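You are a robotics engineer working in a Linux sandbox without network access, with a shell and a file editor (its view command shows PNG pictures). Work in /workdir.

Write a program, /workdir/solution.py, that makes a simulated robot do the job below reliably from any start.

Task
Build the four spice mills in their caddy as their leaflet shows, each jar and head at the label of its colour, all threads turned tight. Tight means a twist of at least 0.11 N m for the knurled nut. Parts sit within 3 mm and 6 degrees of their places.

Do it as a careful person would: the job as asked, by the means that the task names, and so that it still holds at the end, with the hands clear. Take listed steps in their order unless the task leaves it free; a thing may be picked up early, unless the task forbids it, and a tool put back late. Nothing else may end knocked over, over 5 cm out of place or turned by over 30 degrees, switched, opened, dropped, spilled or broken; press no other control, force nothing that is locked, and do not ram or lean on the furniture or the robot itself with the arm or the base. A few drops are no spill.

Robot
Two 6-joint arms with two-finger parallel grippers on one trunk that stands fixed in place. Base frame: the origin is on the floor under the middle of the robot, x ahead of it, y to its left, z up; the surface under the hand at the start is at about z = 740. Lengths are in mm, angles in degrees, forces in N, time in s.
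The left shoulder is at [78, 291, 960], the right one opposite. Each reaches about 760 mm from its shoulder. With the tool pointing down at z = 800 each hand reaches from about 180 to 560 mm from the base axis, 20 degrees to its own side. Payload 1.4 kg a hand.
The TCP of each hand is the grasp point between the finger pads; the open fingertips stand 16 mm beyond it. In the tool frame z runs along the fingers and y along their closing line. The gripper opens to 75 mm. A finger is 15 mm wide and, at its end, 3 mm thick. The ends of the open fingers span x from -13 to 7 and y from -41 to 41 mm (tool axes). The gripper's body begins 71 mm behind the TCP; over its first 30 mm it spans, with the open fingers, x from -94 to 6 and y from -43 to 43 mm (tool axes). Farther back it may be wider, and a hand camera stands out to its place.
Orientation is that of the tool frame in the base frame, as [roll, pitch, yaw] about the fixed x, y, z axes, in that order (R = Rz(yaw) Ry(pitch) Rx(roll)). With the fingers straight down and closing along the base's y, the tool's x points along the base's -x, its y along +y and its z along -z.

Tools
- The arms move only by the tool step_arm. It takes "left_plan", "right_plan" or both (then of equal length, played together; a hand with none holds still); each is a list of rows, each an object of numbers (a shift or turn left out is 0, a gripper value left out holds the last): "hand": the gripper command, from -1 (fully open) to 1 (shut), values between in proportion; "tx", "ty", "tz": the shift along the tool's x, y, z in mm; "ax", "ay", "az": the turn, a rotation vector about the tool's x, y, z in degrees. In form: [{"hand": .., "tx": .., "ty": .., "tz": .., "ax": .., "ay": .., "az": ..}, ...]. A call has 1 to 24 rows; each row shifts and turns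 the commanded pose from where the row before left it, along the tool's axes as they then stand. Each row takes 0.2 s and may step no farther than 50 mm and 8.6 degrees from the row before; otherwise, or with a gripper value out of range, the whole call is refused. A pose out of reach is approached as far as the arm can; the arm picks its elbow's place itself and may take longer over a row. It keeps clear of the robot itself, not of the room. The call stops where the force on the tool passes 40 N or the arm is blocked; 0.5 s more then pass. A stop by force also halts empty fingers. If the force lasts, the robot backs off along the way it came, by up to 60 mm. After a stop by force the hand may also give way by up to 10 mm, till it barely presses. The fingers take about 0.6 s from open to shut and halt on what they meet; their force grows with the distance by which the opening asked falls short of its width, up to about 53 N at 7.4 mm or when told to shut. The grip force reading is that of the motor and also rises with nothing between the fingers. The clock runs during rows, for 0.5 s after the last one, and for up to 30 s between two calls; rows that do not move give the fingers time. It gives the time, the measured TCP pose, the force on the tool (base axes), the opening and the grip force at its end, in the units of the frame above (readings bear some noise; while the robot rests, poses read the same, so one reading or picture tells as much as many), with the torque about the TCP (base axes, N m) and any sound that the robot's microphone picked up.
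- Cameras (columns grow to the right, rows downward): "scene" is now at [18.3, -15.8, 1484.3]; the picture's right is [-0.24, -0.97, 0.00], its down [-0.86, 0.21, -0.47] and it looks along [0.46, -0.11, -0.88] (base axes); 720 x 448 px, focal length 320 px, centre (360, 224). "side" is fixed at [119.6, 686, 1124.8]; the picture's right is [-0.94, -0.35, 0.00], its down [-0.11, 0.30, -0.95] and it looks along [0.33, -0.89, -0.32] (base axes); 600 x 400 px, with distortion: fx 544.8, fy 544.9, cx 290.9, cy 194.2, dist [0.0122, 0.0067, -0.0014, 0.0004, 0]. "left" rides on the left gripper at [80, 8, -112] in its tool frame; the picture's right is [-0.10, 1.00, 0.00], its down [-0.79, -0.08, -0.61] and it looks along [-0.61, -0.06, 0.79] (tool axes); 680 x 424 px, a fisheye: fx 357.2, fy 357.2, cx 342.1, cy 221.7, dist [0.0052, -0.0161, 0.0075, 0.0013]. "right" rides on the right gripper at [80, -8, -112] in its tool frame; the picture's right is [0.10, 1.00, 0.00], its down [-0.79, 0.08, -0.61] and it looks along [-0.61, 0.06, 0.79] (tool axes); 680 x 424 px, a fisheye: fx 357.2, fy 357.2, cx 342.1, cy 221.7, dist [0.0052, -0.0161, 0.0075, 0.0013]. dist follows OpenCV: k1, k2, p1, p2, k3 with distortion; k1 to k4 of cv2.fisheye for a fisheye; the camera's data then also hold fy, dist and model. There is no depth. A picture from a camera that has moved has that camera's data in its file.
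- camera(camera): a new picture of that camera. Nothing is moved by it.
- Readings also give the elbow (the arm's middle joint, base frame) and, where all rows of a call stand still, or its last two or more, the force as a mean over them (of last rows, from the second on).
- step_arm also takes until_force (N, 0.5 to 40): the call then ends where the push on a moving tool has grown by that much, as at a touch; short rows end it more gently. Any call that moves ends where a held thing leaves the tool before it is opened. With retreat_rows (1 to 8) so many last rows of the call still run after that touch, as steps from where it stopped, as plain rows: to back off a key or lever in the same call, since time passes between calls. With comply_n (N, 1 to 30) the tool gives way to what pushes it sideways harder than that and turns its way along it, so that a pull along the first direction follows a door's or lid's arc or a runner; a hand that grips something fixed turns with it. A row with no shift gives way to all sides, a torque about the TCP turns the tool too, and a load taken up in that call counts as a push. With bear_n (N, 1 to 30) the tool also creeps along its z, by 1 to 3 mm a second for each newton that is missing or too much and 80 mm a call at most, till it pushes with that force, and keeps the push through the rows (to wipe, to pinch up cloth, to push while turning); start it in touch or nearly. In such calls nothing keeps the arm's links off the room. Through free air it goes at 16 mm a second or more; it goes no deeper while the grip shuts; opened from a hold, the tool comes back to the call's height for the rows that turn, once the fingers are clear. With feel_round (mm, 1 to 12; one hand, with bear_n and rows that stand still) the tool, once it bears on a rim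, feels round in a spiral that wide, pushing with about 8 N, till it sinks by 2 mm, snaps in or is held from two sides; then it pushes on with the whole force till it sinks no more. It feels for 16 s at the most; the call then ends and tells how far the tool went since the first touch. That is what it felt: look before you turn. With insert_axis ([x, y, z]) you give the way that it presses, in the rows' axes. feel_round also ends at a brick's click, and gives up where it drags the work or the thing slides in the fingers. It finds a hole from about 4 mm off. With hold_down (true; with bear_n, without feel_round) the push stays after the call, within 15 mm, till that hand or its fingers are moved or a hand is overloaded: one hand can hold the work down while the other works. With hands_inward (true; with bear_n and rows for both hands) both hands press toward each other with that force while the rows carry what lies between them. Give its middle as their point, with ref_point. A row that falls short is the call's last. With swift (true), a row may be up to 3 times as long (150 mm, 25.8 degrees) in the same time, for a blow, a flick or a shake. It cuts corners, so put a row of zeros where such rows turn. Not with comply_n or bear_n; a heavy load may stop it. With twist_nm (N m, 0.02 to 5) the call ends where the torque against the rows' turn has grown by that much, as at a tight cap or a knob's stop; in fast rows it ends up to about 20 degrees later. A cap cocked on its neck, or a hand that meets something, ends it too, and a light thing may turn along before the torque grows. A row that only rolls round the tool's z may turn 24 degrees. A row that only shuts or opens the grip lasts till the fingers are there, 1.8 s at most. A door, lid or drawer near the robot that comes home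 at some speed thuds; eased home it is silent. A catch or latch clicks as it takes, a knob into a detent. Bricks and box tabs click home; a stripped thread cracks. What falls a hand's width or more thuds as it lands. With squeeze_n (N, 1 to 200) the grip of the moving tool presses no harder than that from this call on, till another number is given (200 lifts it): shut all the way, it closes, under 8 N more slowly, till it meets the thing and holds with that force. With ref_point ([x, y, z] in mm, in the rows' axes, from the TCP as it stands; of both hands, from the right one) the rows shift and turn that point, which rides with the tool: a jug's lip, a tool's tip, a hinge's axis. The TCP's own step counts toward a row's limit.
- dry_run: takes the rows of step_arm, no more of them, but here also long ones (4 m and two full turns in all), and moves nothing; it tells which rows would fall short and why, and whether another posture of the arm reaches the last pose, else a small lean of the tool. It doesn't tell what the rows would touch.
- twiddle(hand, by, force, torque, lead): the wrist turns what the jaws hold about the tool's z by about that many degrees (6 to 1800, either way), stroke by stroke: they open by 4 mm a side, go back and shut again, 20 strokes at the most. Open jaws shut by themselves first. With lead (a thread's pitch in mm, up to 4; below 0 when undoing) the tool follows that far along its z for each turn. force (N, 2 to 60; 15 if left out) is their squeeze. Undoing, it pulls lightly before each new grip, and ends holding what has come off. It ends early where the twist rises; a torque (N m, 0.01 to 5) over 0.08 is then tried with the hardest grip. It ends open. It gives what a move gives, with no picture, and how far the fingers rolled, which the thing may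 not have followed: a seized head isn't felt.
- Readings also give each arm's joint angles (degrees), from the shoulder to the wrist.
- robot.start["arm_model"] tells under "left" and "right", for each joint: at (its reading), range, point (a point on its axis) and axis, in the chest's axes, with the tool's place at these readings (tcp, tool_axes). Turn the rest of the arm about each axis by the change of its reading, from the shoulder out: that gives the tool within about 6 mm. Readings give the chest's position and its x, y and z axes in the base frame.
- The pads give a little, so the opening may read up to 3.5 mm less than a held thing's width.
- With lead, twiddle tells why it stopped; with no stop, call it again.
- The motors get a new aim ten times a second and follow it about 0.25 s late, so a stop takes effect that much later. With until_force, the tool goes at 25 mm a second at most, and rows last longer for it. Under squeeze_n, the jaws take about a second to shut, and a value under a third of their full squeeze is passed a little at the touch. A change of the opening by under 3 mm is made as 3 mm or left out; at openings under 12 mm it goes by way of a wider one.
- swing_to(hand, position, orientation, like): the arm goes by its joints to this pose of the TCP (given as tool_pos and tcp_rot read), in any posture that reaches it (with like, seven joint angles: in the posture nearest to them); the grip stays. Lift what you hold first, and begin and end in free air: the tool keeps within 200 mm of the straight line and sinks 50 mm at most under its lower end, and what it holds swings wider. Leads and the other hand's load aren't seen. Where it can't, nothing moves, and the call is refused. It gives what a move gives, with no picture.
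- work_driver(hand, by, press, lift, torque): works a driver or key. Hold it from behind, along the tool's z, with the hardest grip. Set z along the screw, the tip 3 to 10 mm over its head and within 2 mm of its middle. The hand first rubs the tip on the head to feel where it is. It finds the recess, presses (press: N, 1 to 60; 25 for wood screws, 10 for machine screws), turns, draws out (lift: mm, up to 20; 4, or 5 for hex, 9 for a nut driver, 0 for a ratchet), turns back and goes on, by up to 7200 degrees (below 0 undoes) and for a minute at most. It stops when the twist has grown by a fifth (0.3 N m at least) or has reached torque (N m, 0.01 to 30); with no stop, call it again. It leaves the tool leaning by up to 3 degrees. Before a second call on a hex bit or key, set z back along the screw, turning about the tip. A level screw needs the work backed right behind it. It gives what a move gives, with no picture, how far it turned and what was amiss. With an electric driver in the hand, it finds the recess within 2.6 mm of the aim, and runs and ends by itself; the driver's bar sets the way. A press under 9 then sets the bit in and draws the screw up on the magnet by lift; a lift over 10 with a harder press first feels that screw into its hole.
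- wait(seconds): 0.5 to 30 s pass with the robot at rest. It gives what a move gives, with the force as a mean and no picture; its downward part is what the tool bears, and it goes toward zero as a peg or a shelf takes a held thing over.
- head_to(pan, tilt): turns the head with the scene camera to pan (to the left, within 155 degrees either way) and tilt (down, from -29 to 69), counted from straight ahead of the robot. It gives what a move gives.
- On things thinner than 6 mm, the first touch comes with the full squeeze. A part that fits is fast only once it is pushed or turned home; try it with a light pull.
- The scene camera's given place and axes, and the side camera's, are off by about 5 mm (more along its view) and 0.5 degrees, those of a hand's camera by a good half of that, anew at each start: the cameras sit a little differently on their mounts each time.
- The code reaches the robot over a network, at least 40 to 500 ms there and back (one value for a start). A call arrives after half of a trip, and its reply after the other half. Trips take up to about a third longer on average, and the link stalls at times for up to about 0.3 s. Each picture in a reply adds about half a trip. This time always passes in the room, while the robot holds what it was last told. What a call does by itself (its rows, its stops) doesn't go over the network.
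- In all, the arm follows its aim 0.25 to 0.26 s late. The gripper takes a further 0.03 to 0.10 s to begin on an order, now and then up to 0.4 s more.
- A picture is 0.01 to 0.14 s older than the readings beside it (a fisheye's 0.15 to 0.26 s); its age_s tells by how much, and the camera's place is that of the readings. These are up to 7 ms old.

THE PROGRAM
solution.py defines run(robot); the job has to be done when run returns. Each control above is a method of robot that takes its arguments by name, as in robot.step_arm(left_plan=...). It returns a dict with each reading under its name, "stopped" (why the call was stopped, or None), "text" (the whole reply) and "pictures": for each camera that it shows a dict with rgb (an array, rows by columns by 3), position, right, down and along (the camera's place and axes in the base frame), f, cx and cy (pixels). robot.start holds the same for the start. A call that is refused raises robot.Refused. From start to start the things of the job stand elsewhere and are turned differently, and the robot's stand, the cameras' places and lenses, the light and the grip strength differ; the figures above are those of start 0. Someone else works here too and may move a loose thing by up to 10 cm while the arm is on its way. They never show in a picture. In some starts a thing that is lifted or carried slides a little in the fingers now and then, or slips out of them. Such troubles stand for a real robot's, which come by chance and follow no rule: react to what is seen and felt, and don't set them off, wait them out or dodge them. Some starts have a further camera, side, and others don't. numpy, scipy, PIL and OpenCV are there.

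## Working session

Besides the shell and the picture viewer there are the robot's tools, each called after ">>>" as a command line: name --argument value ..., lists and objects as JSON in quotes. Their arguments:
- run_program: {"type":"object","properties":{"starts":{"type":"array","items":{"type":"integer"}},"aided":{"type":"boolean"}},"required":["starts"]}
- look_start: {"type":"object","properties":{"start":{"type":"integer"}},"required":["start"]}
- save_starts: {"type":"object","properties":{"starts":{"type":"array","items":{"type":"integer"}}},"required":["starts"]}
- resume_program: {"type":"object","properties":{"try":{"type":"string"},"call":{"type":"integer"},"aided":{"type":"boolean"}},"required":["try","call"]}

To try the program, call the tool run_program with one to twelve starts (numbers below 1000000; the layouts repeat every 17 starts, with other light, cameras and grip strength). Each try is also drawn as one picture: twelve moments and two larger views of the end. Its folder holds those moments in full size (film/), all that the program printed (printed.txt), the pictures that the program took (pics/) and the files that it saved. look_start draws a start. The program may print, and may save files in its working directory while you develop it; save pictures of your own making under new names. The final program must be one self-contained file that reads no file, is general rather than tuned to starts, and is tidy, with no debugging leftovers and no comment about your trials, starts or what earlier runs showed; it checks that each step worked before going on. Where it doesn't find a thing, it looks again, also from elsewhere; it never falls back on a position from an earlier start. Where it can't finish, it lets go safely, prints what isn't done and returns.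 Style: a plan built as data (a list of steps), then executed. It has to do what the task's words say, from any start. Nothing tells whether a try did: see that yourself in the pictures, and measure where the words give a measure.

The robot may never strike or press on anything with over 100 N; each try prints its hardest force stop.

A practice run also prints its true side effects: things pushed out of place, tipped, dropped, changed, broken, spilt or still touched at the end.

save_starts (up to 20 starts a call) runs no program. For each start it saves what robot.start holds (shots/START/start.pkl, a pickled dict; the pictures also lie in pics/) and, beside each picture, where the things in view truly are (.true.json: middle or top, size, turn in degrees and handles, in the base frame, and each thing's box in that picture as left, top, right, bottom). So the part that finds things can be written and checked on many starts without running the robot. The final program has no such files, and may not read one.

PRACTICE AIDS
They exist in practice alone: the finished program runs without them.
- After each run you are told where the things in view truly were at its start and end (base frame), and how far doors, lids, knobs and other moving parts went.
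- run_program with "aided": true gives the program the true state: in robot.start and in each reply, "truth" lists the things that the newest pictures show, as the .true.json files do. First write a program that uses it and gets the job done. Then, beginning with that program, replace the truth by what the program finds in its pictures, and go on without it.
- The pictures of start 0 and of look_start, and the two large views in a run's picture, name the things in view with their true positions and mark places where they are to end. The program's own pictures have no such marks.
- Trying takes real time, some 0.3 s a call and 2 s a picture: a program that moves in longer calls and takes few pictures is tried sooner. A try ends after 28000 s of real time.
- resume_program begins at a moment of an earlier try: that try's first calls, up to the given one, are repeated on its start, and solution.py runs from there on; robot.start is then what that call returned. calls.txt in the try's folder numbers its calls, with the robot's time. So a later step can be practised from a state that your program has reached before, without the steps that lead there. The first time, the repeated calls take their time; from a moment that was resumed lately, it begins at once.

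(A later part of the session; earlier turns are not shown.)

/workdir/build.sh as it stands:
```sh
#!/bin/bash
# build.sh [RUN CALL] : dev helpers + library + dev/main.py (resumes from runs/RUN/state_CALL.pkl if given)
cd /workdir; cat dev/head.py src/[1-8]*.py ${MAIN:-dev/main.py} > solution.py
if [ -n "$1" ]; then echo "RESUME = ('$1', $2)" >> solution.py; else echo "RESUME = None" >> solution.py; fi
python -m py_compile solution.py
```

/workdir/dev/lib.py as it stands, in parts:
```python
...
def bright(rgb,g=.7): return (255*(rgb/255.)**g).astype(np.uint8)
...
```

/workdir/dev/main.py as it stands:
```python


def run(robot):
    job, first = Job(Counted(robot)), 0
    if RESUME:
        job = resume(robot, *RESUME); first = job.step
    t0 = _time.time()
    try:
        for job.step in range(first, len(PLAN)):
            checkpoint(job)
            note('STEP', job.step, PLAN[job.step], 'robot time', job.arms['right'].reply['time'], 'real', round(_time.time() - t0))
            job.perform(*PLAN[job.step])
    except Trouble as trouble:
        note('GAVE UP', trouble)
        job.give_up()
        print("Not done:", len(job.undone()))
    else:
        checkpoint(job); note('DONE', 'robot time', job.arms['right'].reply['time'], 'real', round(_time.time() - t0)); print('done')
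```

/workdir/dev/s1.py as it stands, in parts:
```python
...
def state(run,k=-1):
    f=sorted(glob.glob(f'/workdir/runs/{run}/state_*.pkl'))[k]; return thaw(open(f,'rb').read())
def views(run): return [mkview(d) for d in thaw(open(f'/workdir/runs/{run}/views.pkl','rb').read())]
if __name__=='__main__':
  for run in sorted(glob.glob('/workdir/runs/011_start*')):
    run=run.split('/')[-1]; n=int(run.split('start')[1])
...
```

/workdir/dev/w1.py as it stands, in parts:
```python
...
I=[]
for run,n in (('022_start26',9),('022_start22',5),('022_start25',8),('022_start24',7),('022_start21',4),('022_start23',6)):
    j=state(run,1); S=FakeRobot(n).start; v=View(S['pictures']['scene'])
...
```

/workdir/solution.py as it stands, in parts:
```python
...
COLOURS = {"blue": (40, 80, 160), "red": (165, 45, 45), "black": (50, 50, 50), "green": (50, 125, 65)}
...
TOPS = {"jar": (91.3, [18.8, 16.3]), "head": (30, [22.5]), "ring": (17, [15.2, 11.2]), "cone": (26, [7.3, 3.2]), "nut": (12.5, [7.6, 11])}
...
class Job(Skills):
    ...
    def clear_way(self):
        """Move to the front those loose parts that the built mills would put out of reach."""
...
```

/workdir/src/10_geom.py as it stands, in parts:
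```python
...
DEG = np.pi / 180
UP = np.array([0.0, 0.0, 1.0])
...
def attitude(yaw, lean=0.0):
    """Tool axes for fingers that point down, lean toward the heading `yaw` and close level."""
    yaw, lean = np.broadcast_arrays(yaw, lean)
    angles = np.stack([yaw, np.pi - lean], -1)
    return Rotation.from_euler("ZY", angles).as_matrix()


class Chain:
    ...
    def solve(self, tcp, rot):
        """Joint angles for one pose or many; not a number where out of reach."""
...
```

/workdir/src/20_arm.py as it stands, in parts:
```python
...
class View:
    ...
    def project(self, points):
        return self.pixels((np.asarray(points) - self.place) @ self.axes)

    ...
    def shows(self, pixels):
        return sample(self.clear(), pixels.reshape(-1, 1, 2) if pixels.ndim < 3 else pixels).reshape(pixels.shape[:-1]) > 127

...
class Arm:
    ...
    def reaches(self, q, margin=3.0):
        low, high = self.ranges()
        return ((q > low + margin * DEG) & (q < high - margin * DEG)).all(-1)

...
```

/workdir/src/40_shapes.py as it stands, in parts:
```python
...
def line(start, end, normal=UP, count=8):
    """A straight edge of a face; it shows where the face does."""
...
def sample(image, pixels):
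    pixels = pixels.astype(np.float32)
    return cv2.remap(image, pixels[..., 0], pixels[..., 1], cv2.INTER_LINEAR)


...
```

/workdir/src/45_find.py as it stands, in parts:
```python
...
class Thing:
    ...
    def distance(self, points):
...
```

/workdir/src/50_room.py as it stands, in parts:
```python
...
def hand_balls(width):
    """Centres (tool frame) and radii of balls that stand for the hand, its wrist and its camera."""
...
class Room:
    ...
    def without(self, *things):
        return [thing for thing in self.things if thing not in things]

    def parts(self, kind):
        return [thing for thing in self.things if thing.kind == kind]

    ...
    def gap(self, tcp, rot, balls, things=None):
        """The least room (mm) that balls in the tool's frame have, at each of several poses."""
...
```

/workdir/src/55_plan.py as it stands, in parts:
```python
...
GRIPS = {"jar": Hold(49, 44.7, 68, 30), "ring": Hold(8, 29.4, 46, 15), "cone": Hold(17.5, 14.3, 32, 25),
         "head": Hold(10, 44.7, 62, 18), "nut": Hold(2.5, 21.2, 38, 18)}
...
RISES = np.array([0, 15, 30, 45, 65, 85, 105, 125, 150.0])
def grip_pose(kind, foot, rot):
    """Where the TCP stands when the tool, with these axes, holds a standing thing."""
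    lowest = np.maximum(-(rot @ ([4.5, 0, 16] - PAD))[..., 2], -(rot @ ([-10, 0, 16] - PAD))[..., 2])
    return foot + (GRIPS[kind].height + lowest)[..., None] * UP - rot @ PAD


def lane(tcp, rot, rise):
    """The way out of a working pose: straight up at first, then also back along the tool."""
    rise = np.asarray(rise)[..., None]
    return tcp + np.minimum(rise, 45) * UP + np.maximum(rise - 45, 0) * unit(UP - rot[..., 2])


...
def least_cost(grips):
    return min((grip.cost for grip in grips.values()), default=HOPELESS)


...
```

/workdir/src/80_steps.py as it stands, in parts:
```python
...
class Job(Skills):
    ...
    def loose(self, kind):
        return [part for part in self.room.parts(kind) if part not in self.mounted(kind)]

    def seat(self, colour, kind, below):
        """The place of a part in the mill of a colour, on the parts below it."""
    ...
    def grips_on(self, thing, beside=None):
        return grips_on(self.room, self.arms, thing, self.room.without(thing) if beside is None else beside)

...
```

View /workdir/v/a.png

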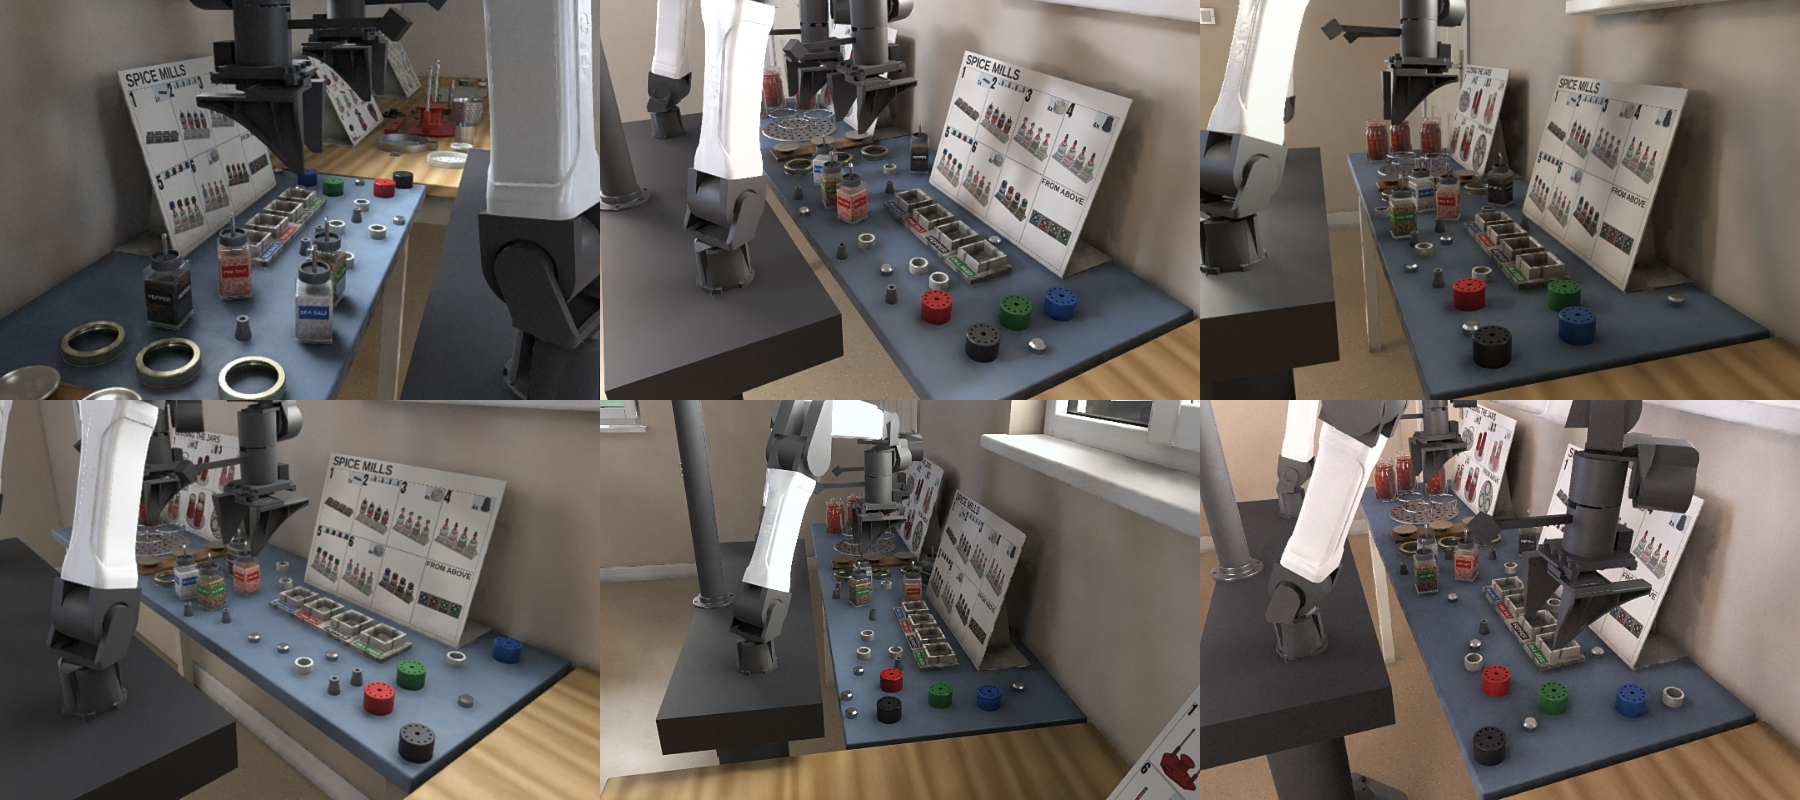

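```bash
cd /workdir/dev && cat > w3.py <<'EOF'
from s1 import *
def draw(j,mark=None):
    im=np.full((600,900,3),255,np.uint8); f=lambda p:(int(450-(p[1]-j.caddy.place[1])),int(300-(p[0]-j.caddy.place[0])))
    X,Y=np.meshgrid(300-np.arange(600.),450-np.arange(900.),indexing='ij'); P=np.dstack([X,Y,0*X])+j.caddy.place+5*UP
    for t in j.room.things:
        im[t.distance(P)<0]={'jar':(200,120,0),'head':(0,0,200),'ring':(0,160,0),'cone':(150,0,150),'nut':(0,140,220)}.get(t.kind,(190,190,190))
        if t.kind in TOPS and not t.supports: cv2.putText(im,f'{t.kind} {t.place[0]:.0f},{t.place[1]:.0f}',f(t.place+[-25,40,0]),0,.35,(0,0,0))
    return im
if __name__=='__main__':
    I=[draw(state(r)) for r in ('022_start22','022_start24')]
    cv2.imwrite('/workdir/v/a.png',np.hstack(I))
    print([ (round(t.yaw/DEG),t.place.round()) for t in state('022_start24').room.parts('jar')])
EOF
python3 w3.py; cd ..; grep -E "CLEAR|CARRY" runs/022_start22/log.txt | cut -c1-140 | head -12;  grep -E "CLEAR|CARRY" runs/022_start24/log.txt | cut -c1-140
```

```text
[(-9, array([626., 134., 740.])), (0, array([ 463., -251.,  753.])), (-1, array([466., -16., 753.])), (0, array([465., -95., 753.]))]
[84] CLEAR ring [ 524.75 -159.5   740.  ] 100.0 0.7 [ 310. -110.  740.]
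[108] CARRY red jar [404.  50. 740.] to red right lean 10 [(54, 65.0, 0.0), (-1, 65.0, 0.1)] 180 
[121] CARRY green jar [300.5   24.75 740.  ] to green right lean 10 [(85, 65.0, 0.1), (-1, 65.0, 0.0)] 180 
[152] CARRY red jar [406.5   51.39 740.  ] to red right lean 10 [(53, 65.0, 0.0), (-1, 65.0, 0.1)] 180 
[183] CARRY blue jar [327.5 106.5 740. ] to blue right lean 10 [(81, 65.0, 0.1), (-1, 65.0, 0.5)] 180 
[219] CARRY black jar [592.5 121.5 740. ] to black left lean 25 [(-28, 65.0, 0.4), (-60, 65.0, 0.4)] 180 [ 290. -180.  740.]
[244] CARRY black jar [ 290. -180.  740.] to black right lean 10 [(30, 65.0, 0.0), (-1, 65.0, 0.2)] 180 
[276] CARRY ring [ 310. -110.  740.] to black right lean 10 [(38, 45.0, 0.0), (7, 65.0, 0.0)] 180 
[291] CARRY ring [299.5  -34.25 740.  ] to red right lean 5 [(7, 45.0, 0.2), (7, 65.0, 0.1)] 180 
[315] CARRY ring [ 566. -485.  740.] to green right lean 20 [(-22, 45.0, 0.2), (0, 65.0, 0.2)] 180 
[339] CARRY ring [ 302.75 -285.25  740.  ] to black right lean 10 [(-53, 45.0, 0.4), (7, 65.0, 0.0)] 180 
[361] CARRY ring [511.25  39.5  740.  ] to blue left lean 25 [(-30, 45.0, 0.4), (-45, 65.0, 0.4)] 180 
[80] CARRY green jar [360.75  97.5  740.  ] to green right lean 10 [(29, 65.0, 0.1), (-1, 65.0, 0.0)] 180 
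[107] CLEAR cone [ 529.25 -142.25  740.  ] 100.0 0.4 [360.   0. 740.]
[126] CARRY blue jar [288. 191. 740.] to blue left lean 15 [(-48, 65.0, 0.1), (-1, 65.0, 0.2)] 180 
[155] CARRY red jar [519.75  94.25 740.  ] to red left lean 30 [(11, 65.0, 0.9), (-1, 65.0, 1.7)] 180 
[167] CARRY red jar [520.07  94.62 740.  ] to red right lean 35 [(11, 65.0, 1.7), (-1, 65.0, 1.6)] 180 
```

View /workdir/v/a.png

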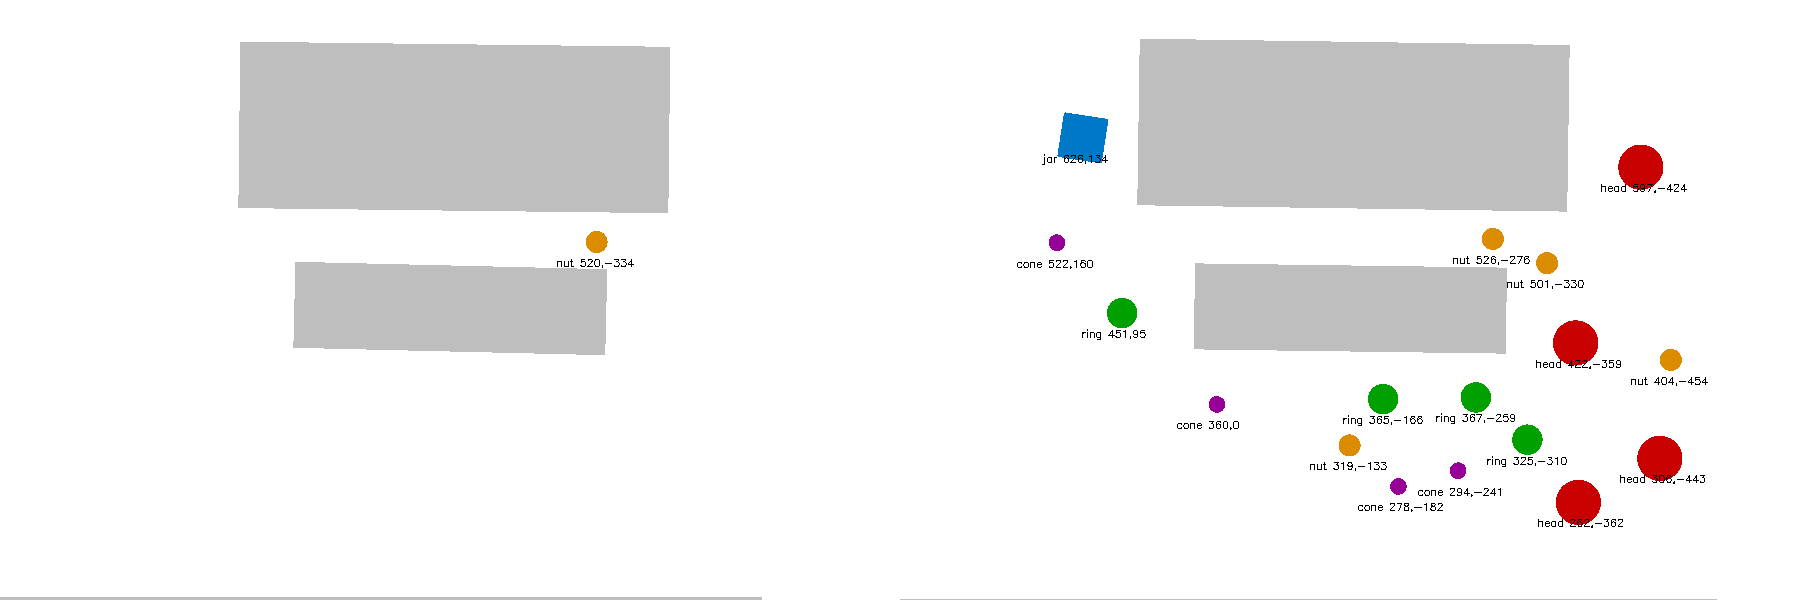

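```bash
cd /workdir/dev && cat > w4.py <<'EOF'
from s1 import *
def table(j,t,beside,heads,opening=None):
    for arm in j.arms.values():
        rows=[]
        for h in heads:
            row=''
            for lean in np.arange(0,60,5):
                rot=attitude(h*DEG,lean*DEG); tcp=lane(grip_pose(t.kind,t.place,rot),rot,RISES[:4]); R=np.tile(rot,(4,1,1))
                ok=arm.reaches(arm.chain.solve(tcp,R)).all()
                g=j.room.gap(tcp,R,hand_balls(opening or GRIPS[t.kind].opening),beside)
                row+=f'{g.min():5.0f}' if ok else '    .'
            if row.replace('.','').strip(): print(arm.side,f'{h:5.0f}',row)
j=state('022_start22',1); t=min(j.room.parts('nut'),key=lambda t:np.linalg.norm(t.place-[520,-334,740]))
print('22 early'); table(j,t,j.room.without(t),range(-30,100,15)); print({k:round(g.cost,1) for k,g in j.grips_on(t).items()})
j=state('022_start22'); t=j.loose('nut')[0]; print('22 late'); table(j,t,j.room.without(t),range(-30,135,15))
j=state('022_start24',1); t=min(j.room.parts('nut'),key=lambda t:np.linalg.norm(t.place-[526,-276,740]))
print('24 early'); table(j,t,j.room.without(t),range(-30,100,15)); print({k:round(g.cost,1) for k,g in j.grips_on(t).items()})
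j=state('022_start24'); t=j.loose('jar')[0]; print('24 jar'); table(j,t,j.room.without(t),[-9,-99]);table(j,t,j.room.without(t),[-9,-99],56)
EOF
python3 w4.py
```

```text
22 early
right   -30   -47  -39  -31  -23  -14   -5    4    5    5    5   -3   -6
right   -15   -45  -37  -27  -18   -9    1    5    5    5    5    3   -6
right     0   -39  -30  -20  -10   -0    5    5    5    5    5    2   -6
right    15   -46  -37  -28  -19  -10    0    5    5    5    5    2   -6
right    30   -47  -39  -31  -23  -14   -6    3    2    0  -13  -26  -33
right    45   -42  -36  -29  -22  -14   -7   -1   -1   -2  -13  -14  -14
right    60   -31  -26  -21  -15   -9   -4   -1   -0    0    0    0   -6
right    75   -15  -11   -7   -4   -0    0    0    0    0  -13  -26  -30
right    90     2    2    2    2    1    0   -0   -1   -2  -13    .    .
{('right', 0.5235987755982988): 2.8, ('right', 0.6108652381980153): 2.8, ('right', 0.4363323129985824): 2.8, ('right', 0.6981317007977318): 3.5, ('right', 0.7853981633974483): 4.3}
22 late
right   -30   -47  -39  -31  -23  -15  -14  -21  -27  -37  -41  -47  -53
right   -15   -45  -37  -27  -18  -13  -14  -20  -27  -37  -41  -47  -53
right     0   -39  -30  -20  -10   -5   -5  -14  -22  -29  -34  -36  -34
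right    15   -46  -37  -28  -19  -10   -7  -13  -18  -21  -20  -19  -22
right    30   -47  -39  -31  -23  -14  -13  -12  -12  -10   -9   -8  -10
right    45   -42  -36  -29  -22  -14   -7   -4   -3   -3   -6   -5   -6
right    60   -31  -26  -21  -15   -9   -4   -1   -3   -1   -1   -1   -6
right    75   -15  -11   -7   -4   -0   -2   -0   -1   -1   -1   -1   -6
right    90    -5   -4   -3   -4   -1   -2   -2   -3   -2   -4    .    .
right   105   -12   -9  -10  -11   -8    .    .    .    .    .    .    .
24 early
right   -30   -48  -40  -32  -24  -15   -6    3    5    5    4   -5   -6
right   -15   -46  -37  -28  -19  -10    0    5    5    5    0  -13  -14
right     0   -40  -31  -21  -11   -1    5    5    5    5    0  -13  -22
right    15   -47  -38  -29  -20  -10   -1    5    5    5    4    1   -6
right    30   -48  -40  -32  -24  -15   -7    2    3    0  -13  -17  -16
right    45   -43  -36  -29  -22  -15   -8   -0   -0   -1  -13  -20  -20
right    60   -32  -27  -21  -16  -10   -5   -1   -1   -2   -2   -1   -6
right    75   -16  -12   -8   -4   -1    1    1    1    1    1    1   -6
right    90     1    1    1    1   -0   -1   -2   -3   -4   -5   -6   -7
{('right', 0.5235987755982988): 2.5, ('right', 0.4363323129985824): 2.8, ('right', 0.6108652381980153): 2.9, ('right', 0.6981317007977318): 3.5, ('right', 0.7853981633974483): 4.3}
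24 jar
left    -9     .    .    .    .    .    .  -11   -9   -8   -7   -5   -2
left    -9     .    .    .    .    .    .   -5   -3   -2   -1    1    2
```

```bash
cd /workdir/dev && cat >> w4.py <<'EOF'
print('----')
for run,p in (('022_start22',[520,-334,740]),('022_start24',[526,-276,740])):
  for k in (1,2,3):
    j=state(run,k); t=min(j.room.parts('nut'),key=lambda t:np.linalg.norm(t.place-p)); built=[]
    for colour in COLOURS:
        jar = j.seat(colour, "jar", []); built += [jar, j.seat(colour, "head", [jar])]
    B=j.room.without(t,*j.room.parts('jar'))+built
    print(run,t.place,{k:(round(g.cost,1),round(np.arctan2(-g.rot[0, 1], g.rot[1, 1]) / DEG)) for k,g in j.grips_on(t,B).items()}, least_cost(j.grips_on(t)))
  table(j,t,B,range(45,120,15))
EOF
python3 w4.py | sed -n '/----/,$p'
```

```text
----
022_start22 [ 520.5 -334.5  740. ] {} 2.773097477054088
022_start22 [ 520.5 -334.5  740. ] {} 2.773097477054088
022_start22 [ 520.5 -334.5  740. ] {} 2.773097477054088
right    45   -42  -36  -29  -22  -14   -7   -4   -4   -5  -13  -14  -14
right    60   -31  -26  -21  -15   -9   -4   -2   -5   -1    0    0   -6
right    75   -15  -11   -7   -4   -2   -4    0    0   -0  -13  -26  -30
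right    90    -7   -5   -6   -5   -3   -5   -5   -5   -2  -13    .    .
right   105   -15  -11  -12  -11  -10    .    .    .    .    .    .    .
022_start24 [ 525.5 -276.   740. ] {} 2.469102422396113
022_start24 [ 525.5 -276.   740. ] {} 100.0
022_start24 [ 525.5 -276.   740. ] {} 100.0
right    45   -43  -36  -29  -22  -15   -8   -5   -6   -5  -13  -20  -20
right    60   -32  -27  -21  -16  -10   -5   -2   -5   -5   -1   -1   -6
right    75   -16  -12   -8   -4   -2   -4   -3   -0   -1   -1   -1   -6
right    90    -7   -5   -6   -6   -3   -4   -5   -5   -4   -5   -6   -7
right   105   -15  -11  -10  -12  -10  -11   -9    .    .    .    .    .
```

```bash
cd /workdir && ./build.sh && diff <(sed -n '/^TABLE/,$p' runs/022_start22/solution.py) <(sed -n '/^TABLE/,$p' solution.py) | grep -v "^[<>]     " | head -40; cd dev; python3 - <<'EOF'
from s1 import *
j=state('022_start22',1)
j.take=lambda *a:print('take'); j.set_down=lambda *a:0
j.clear_way()
EOF
```

```text
3c3
< FLOOR, RIM = 12.0, 29.5
---
> FLOOR, RIM = 12.0, 29.0
4a5,6
> LABELS = -40.0
> QUARTERS = about_z(np.arange(4) * np.pi / 2)
12a15,20
> def pocket_wall(y, axes):
> 
> 
20c28
< GLASS = [edge for k in range(4) for edge in jar_face(about_z(k * np.pi / 2))]
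---
> GLASS = [edge for axes in QUARTERS for edge in jar_face(axes)]
23,25c31,33
---
28,30c36,39
---
40c49
---
116a126,128
122,123c134,135
---
125,127c137,147
---
> 
> 
129c149
---
131,132c151,152
---
134,137c154,155
---
140,141c158
---
218c235
---
629c646
---
CLEAR ring [ 524.75 -159.5   740.  ] 100.0 0.7 [ 310. -110.  740.]
take
CLEAR nut [ 520.5 -334.5  740. ] 100.0 2.8 [ 380. -160.  740.]
take
```

```bash
cd /workdir/dev && cat > w5.py <<'EOF'
from s1 import *
I=[]
for run in sorted(glob.glob('/workdir/runs/011_start*')):
    run=run.split('/')[-1]
    if not glob.glob(f'/workdir/runs/{run}/state_*.pkl'): continue
    j=state(run); V=views(run); L=[t for t in j.room.things if t.kind=='leaflet'][0]
    Z,Y=np.meshgrid(np.arange(340,-20,-1.5),np.arange(330,-330,-1.5),indexing='ij')
    P=L.place+np.dstack([0*Y,Y,Z])@L.axes.T; S=[]
    for v in V:
        px=v.project(P); m=v.shows(px)&(((P-v.place)@v.axes)[...,2]>50); im=sample(v.rgb,px).astype(float); im[~m]=np.nan; S.append(im)
    im=bright(np.nan_to_num(np.nanmedian(S,0)))[...,::-1].copy()
    for y in (-215,215): cv2.line(im,(int((330-y)/1.5),0),(int((330-y)/1.5),300),(0,255,0),1)
    cv2.line(im,(0,int(30/1.5)),(440,int(30/1.5)),(0,255,0),1)
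    cv2.putText(im,run[9:]+f' {((L.place-j.caddy.place)@j.caddy.axes)[0]:.0f} {L.yaw/DEG-j.caddy.yaw/DEG:.1f}',(5,15),0,.5,(0,0,255)); I.append(im)
I+=[I[0]*0]*2
cv2.imwrite('/workdir/v/a.png',np.vstack([np.hstack(I[k:k+4]) for k in range(0,12,4)]))
EOF
python3 w5.py 2>/dev/null
```

```text
(no output)
```

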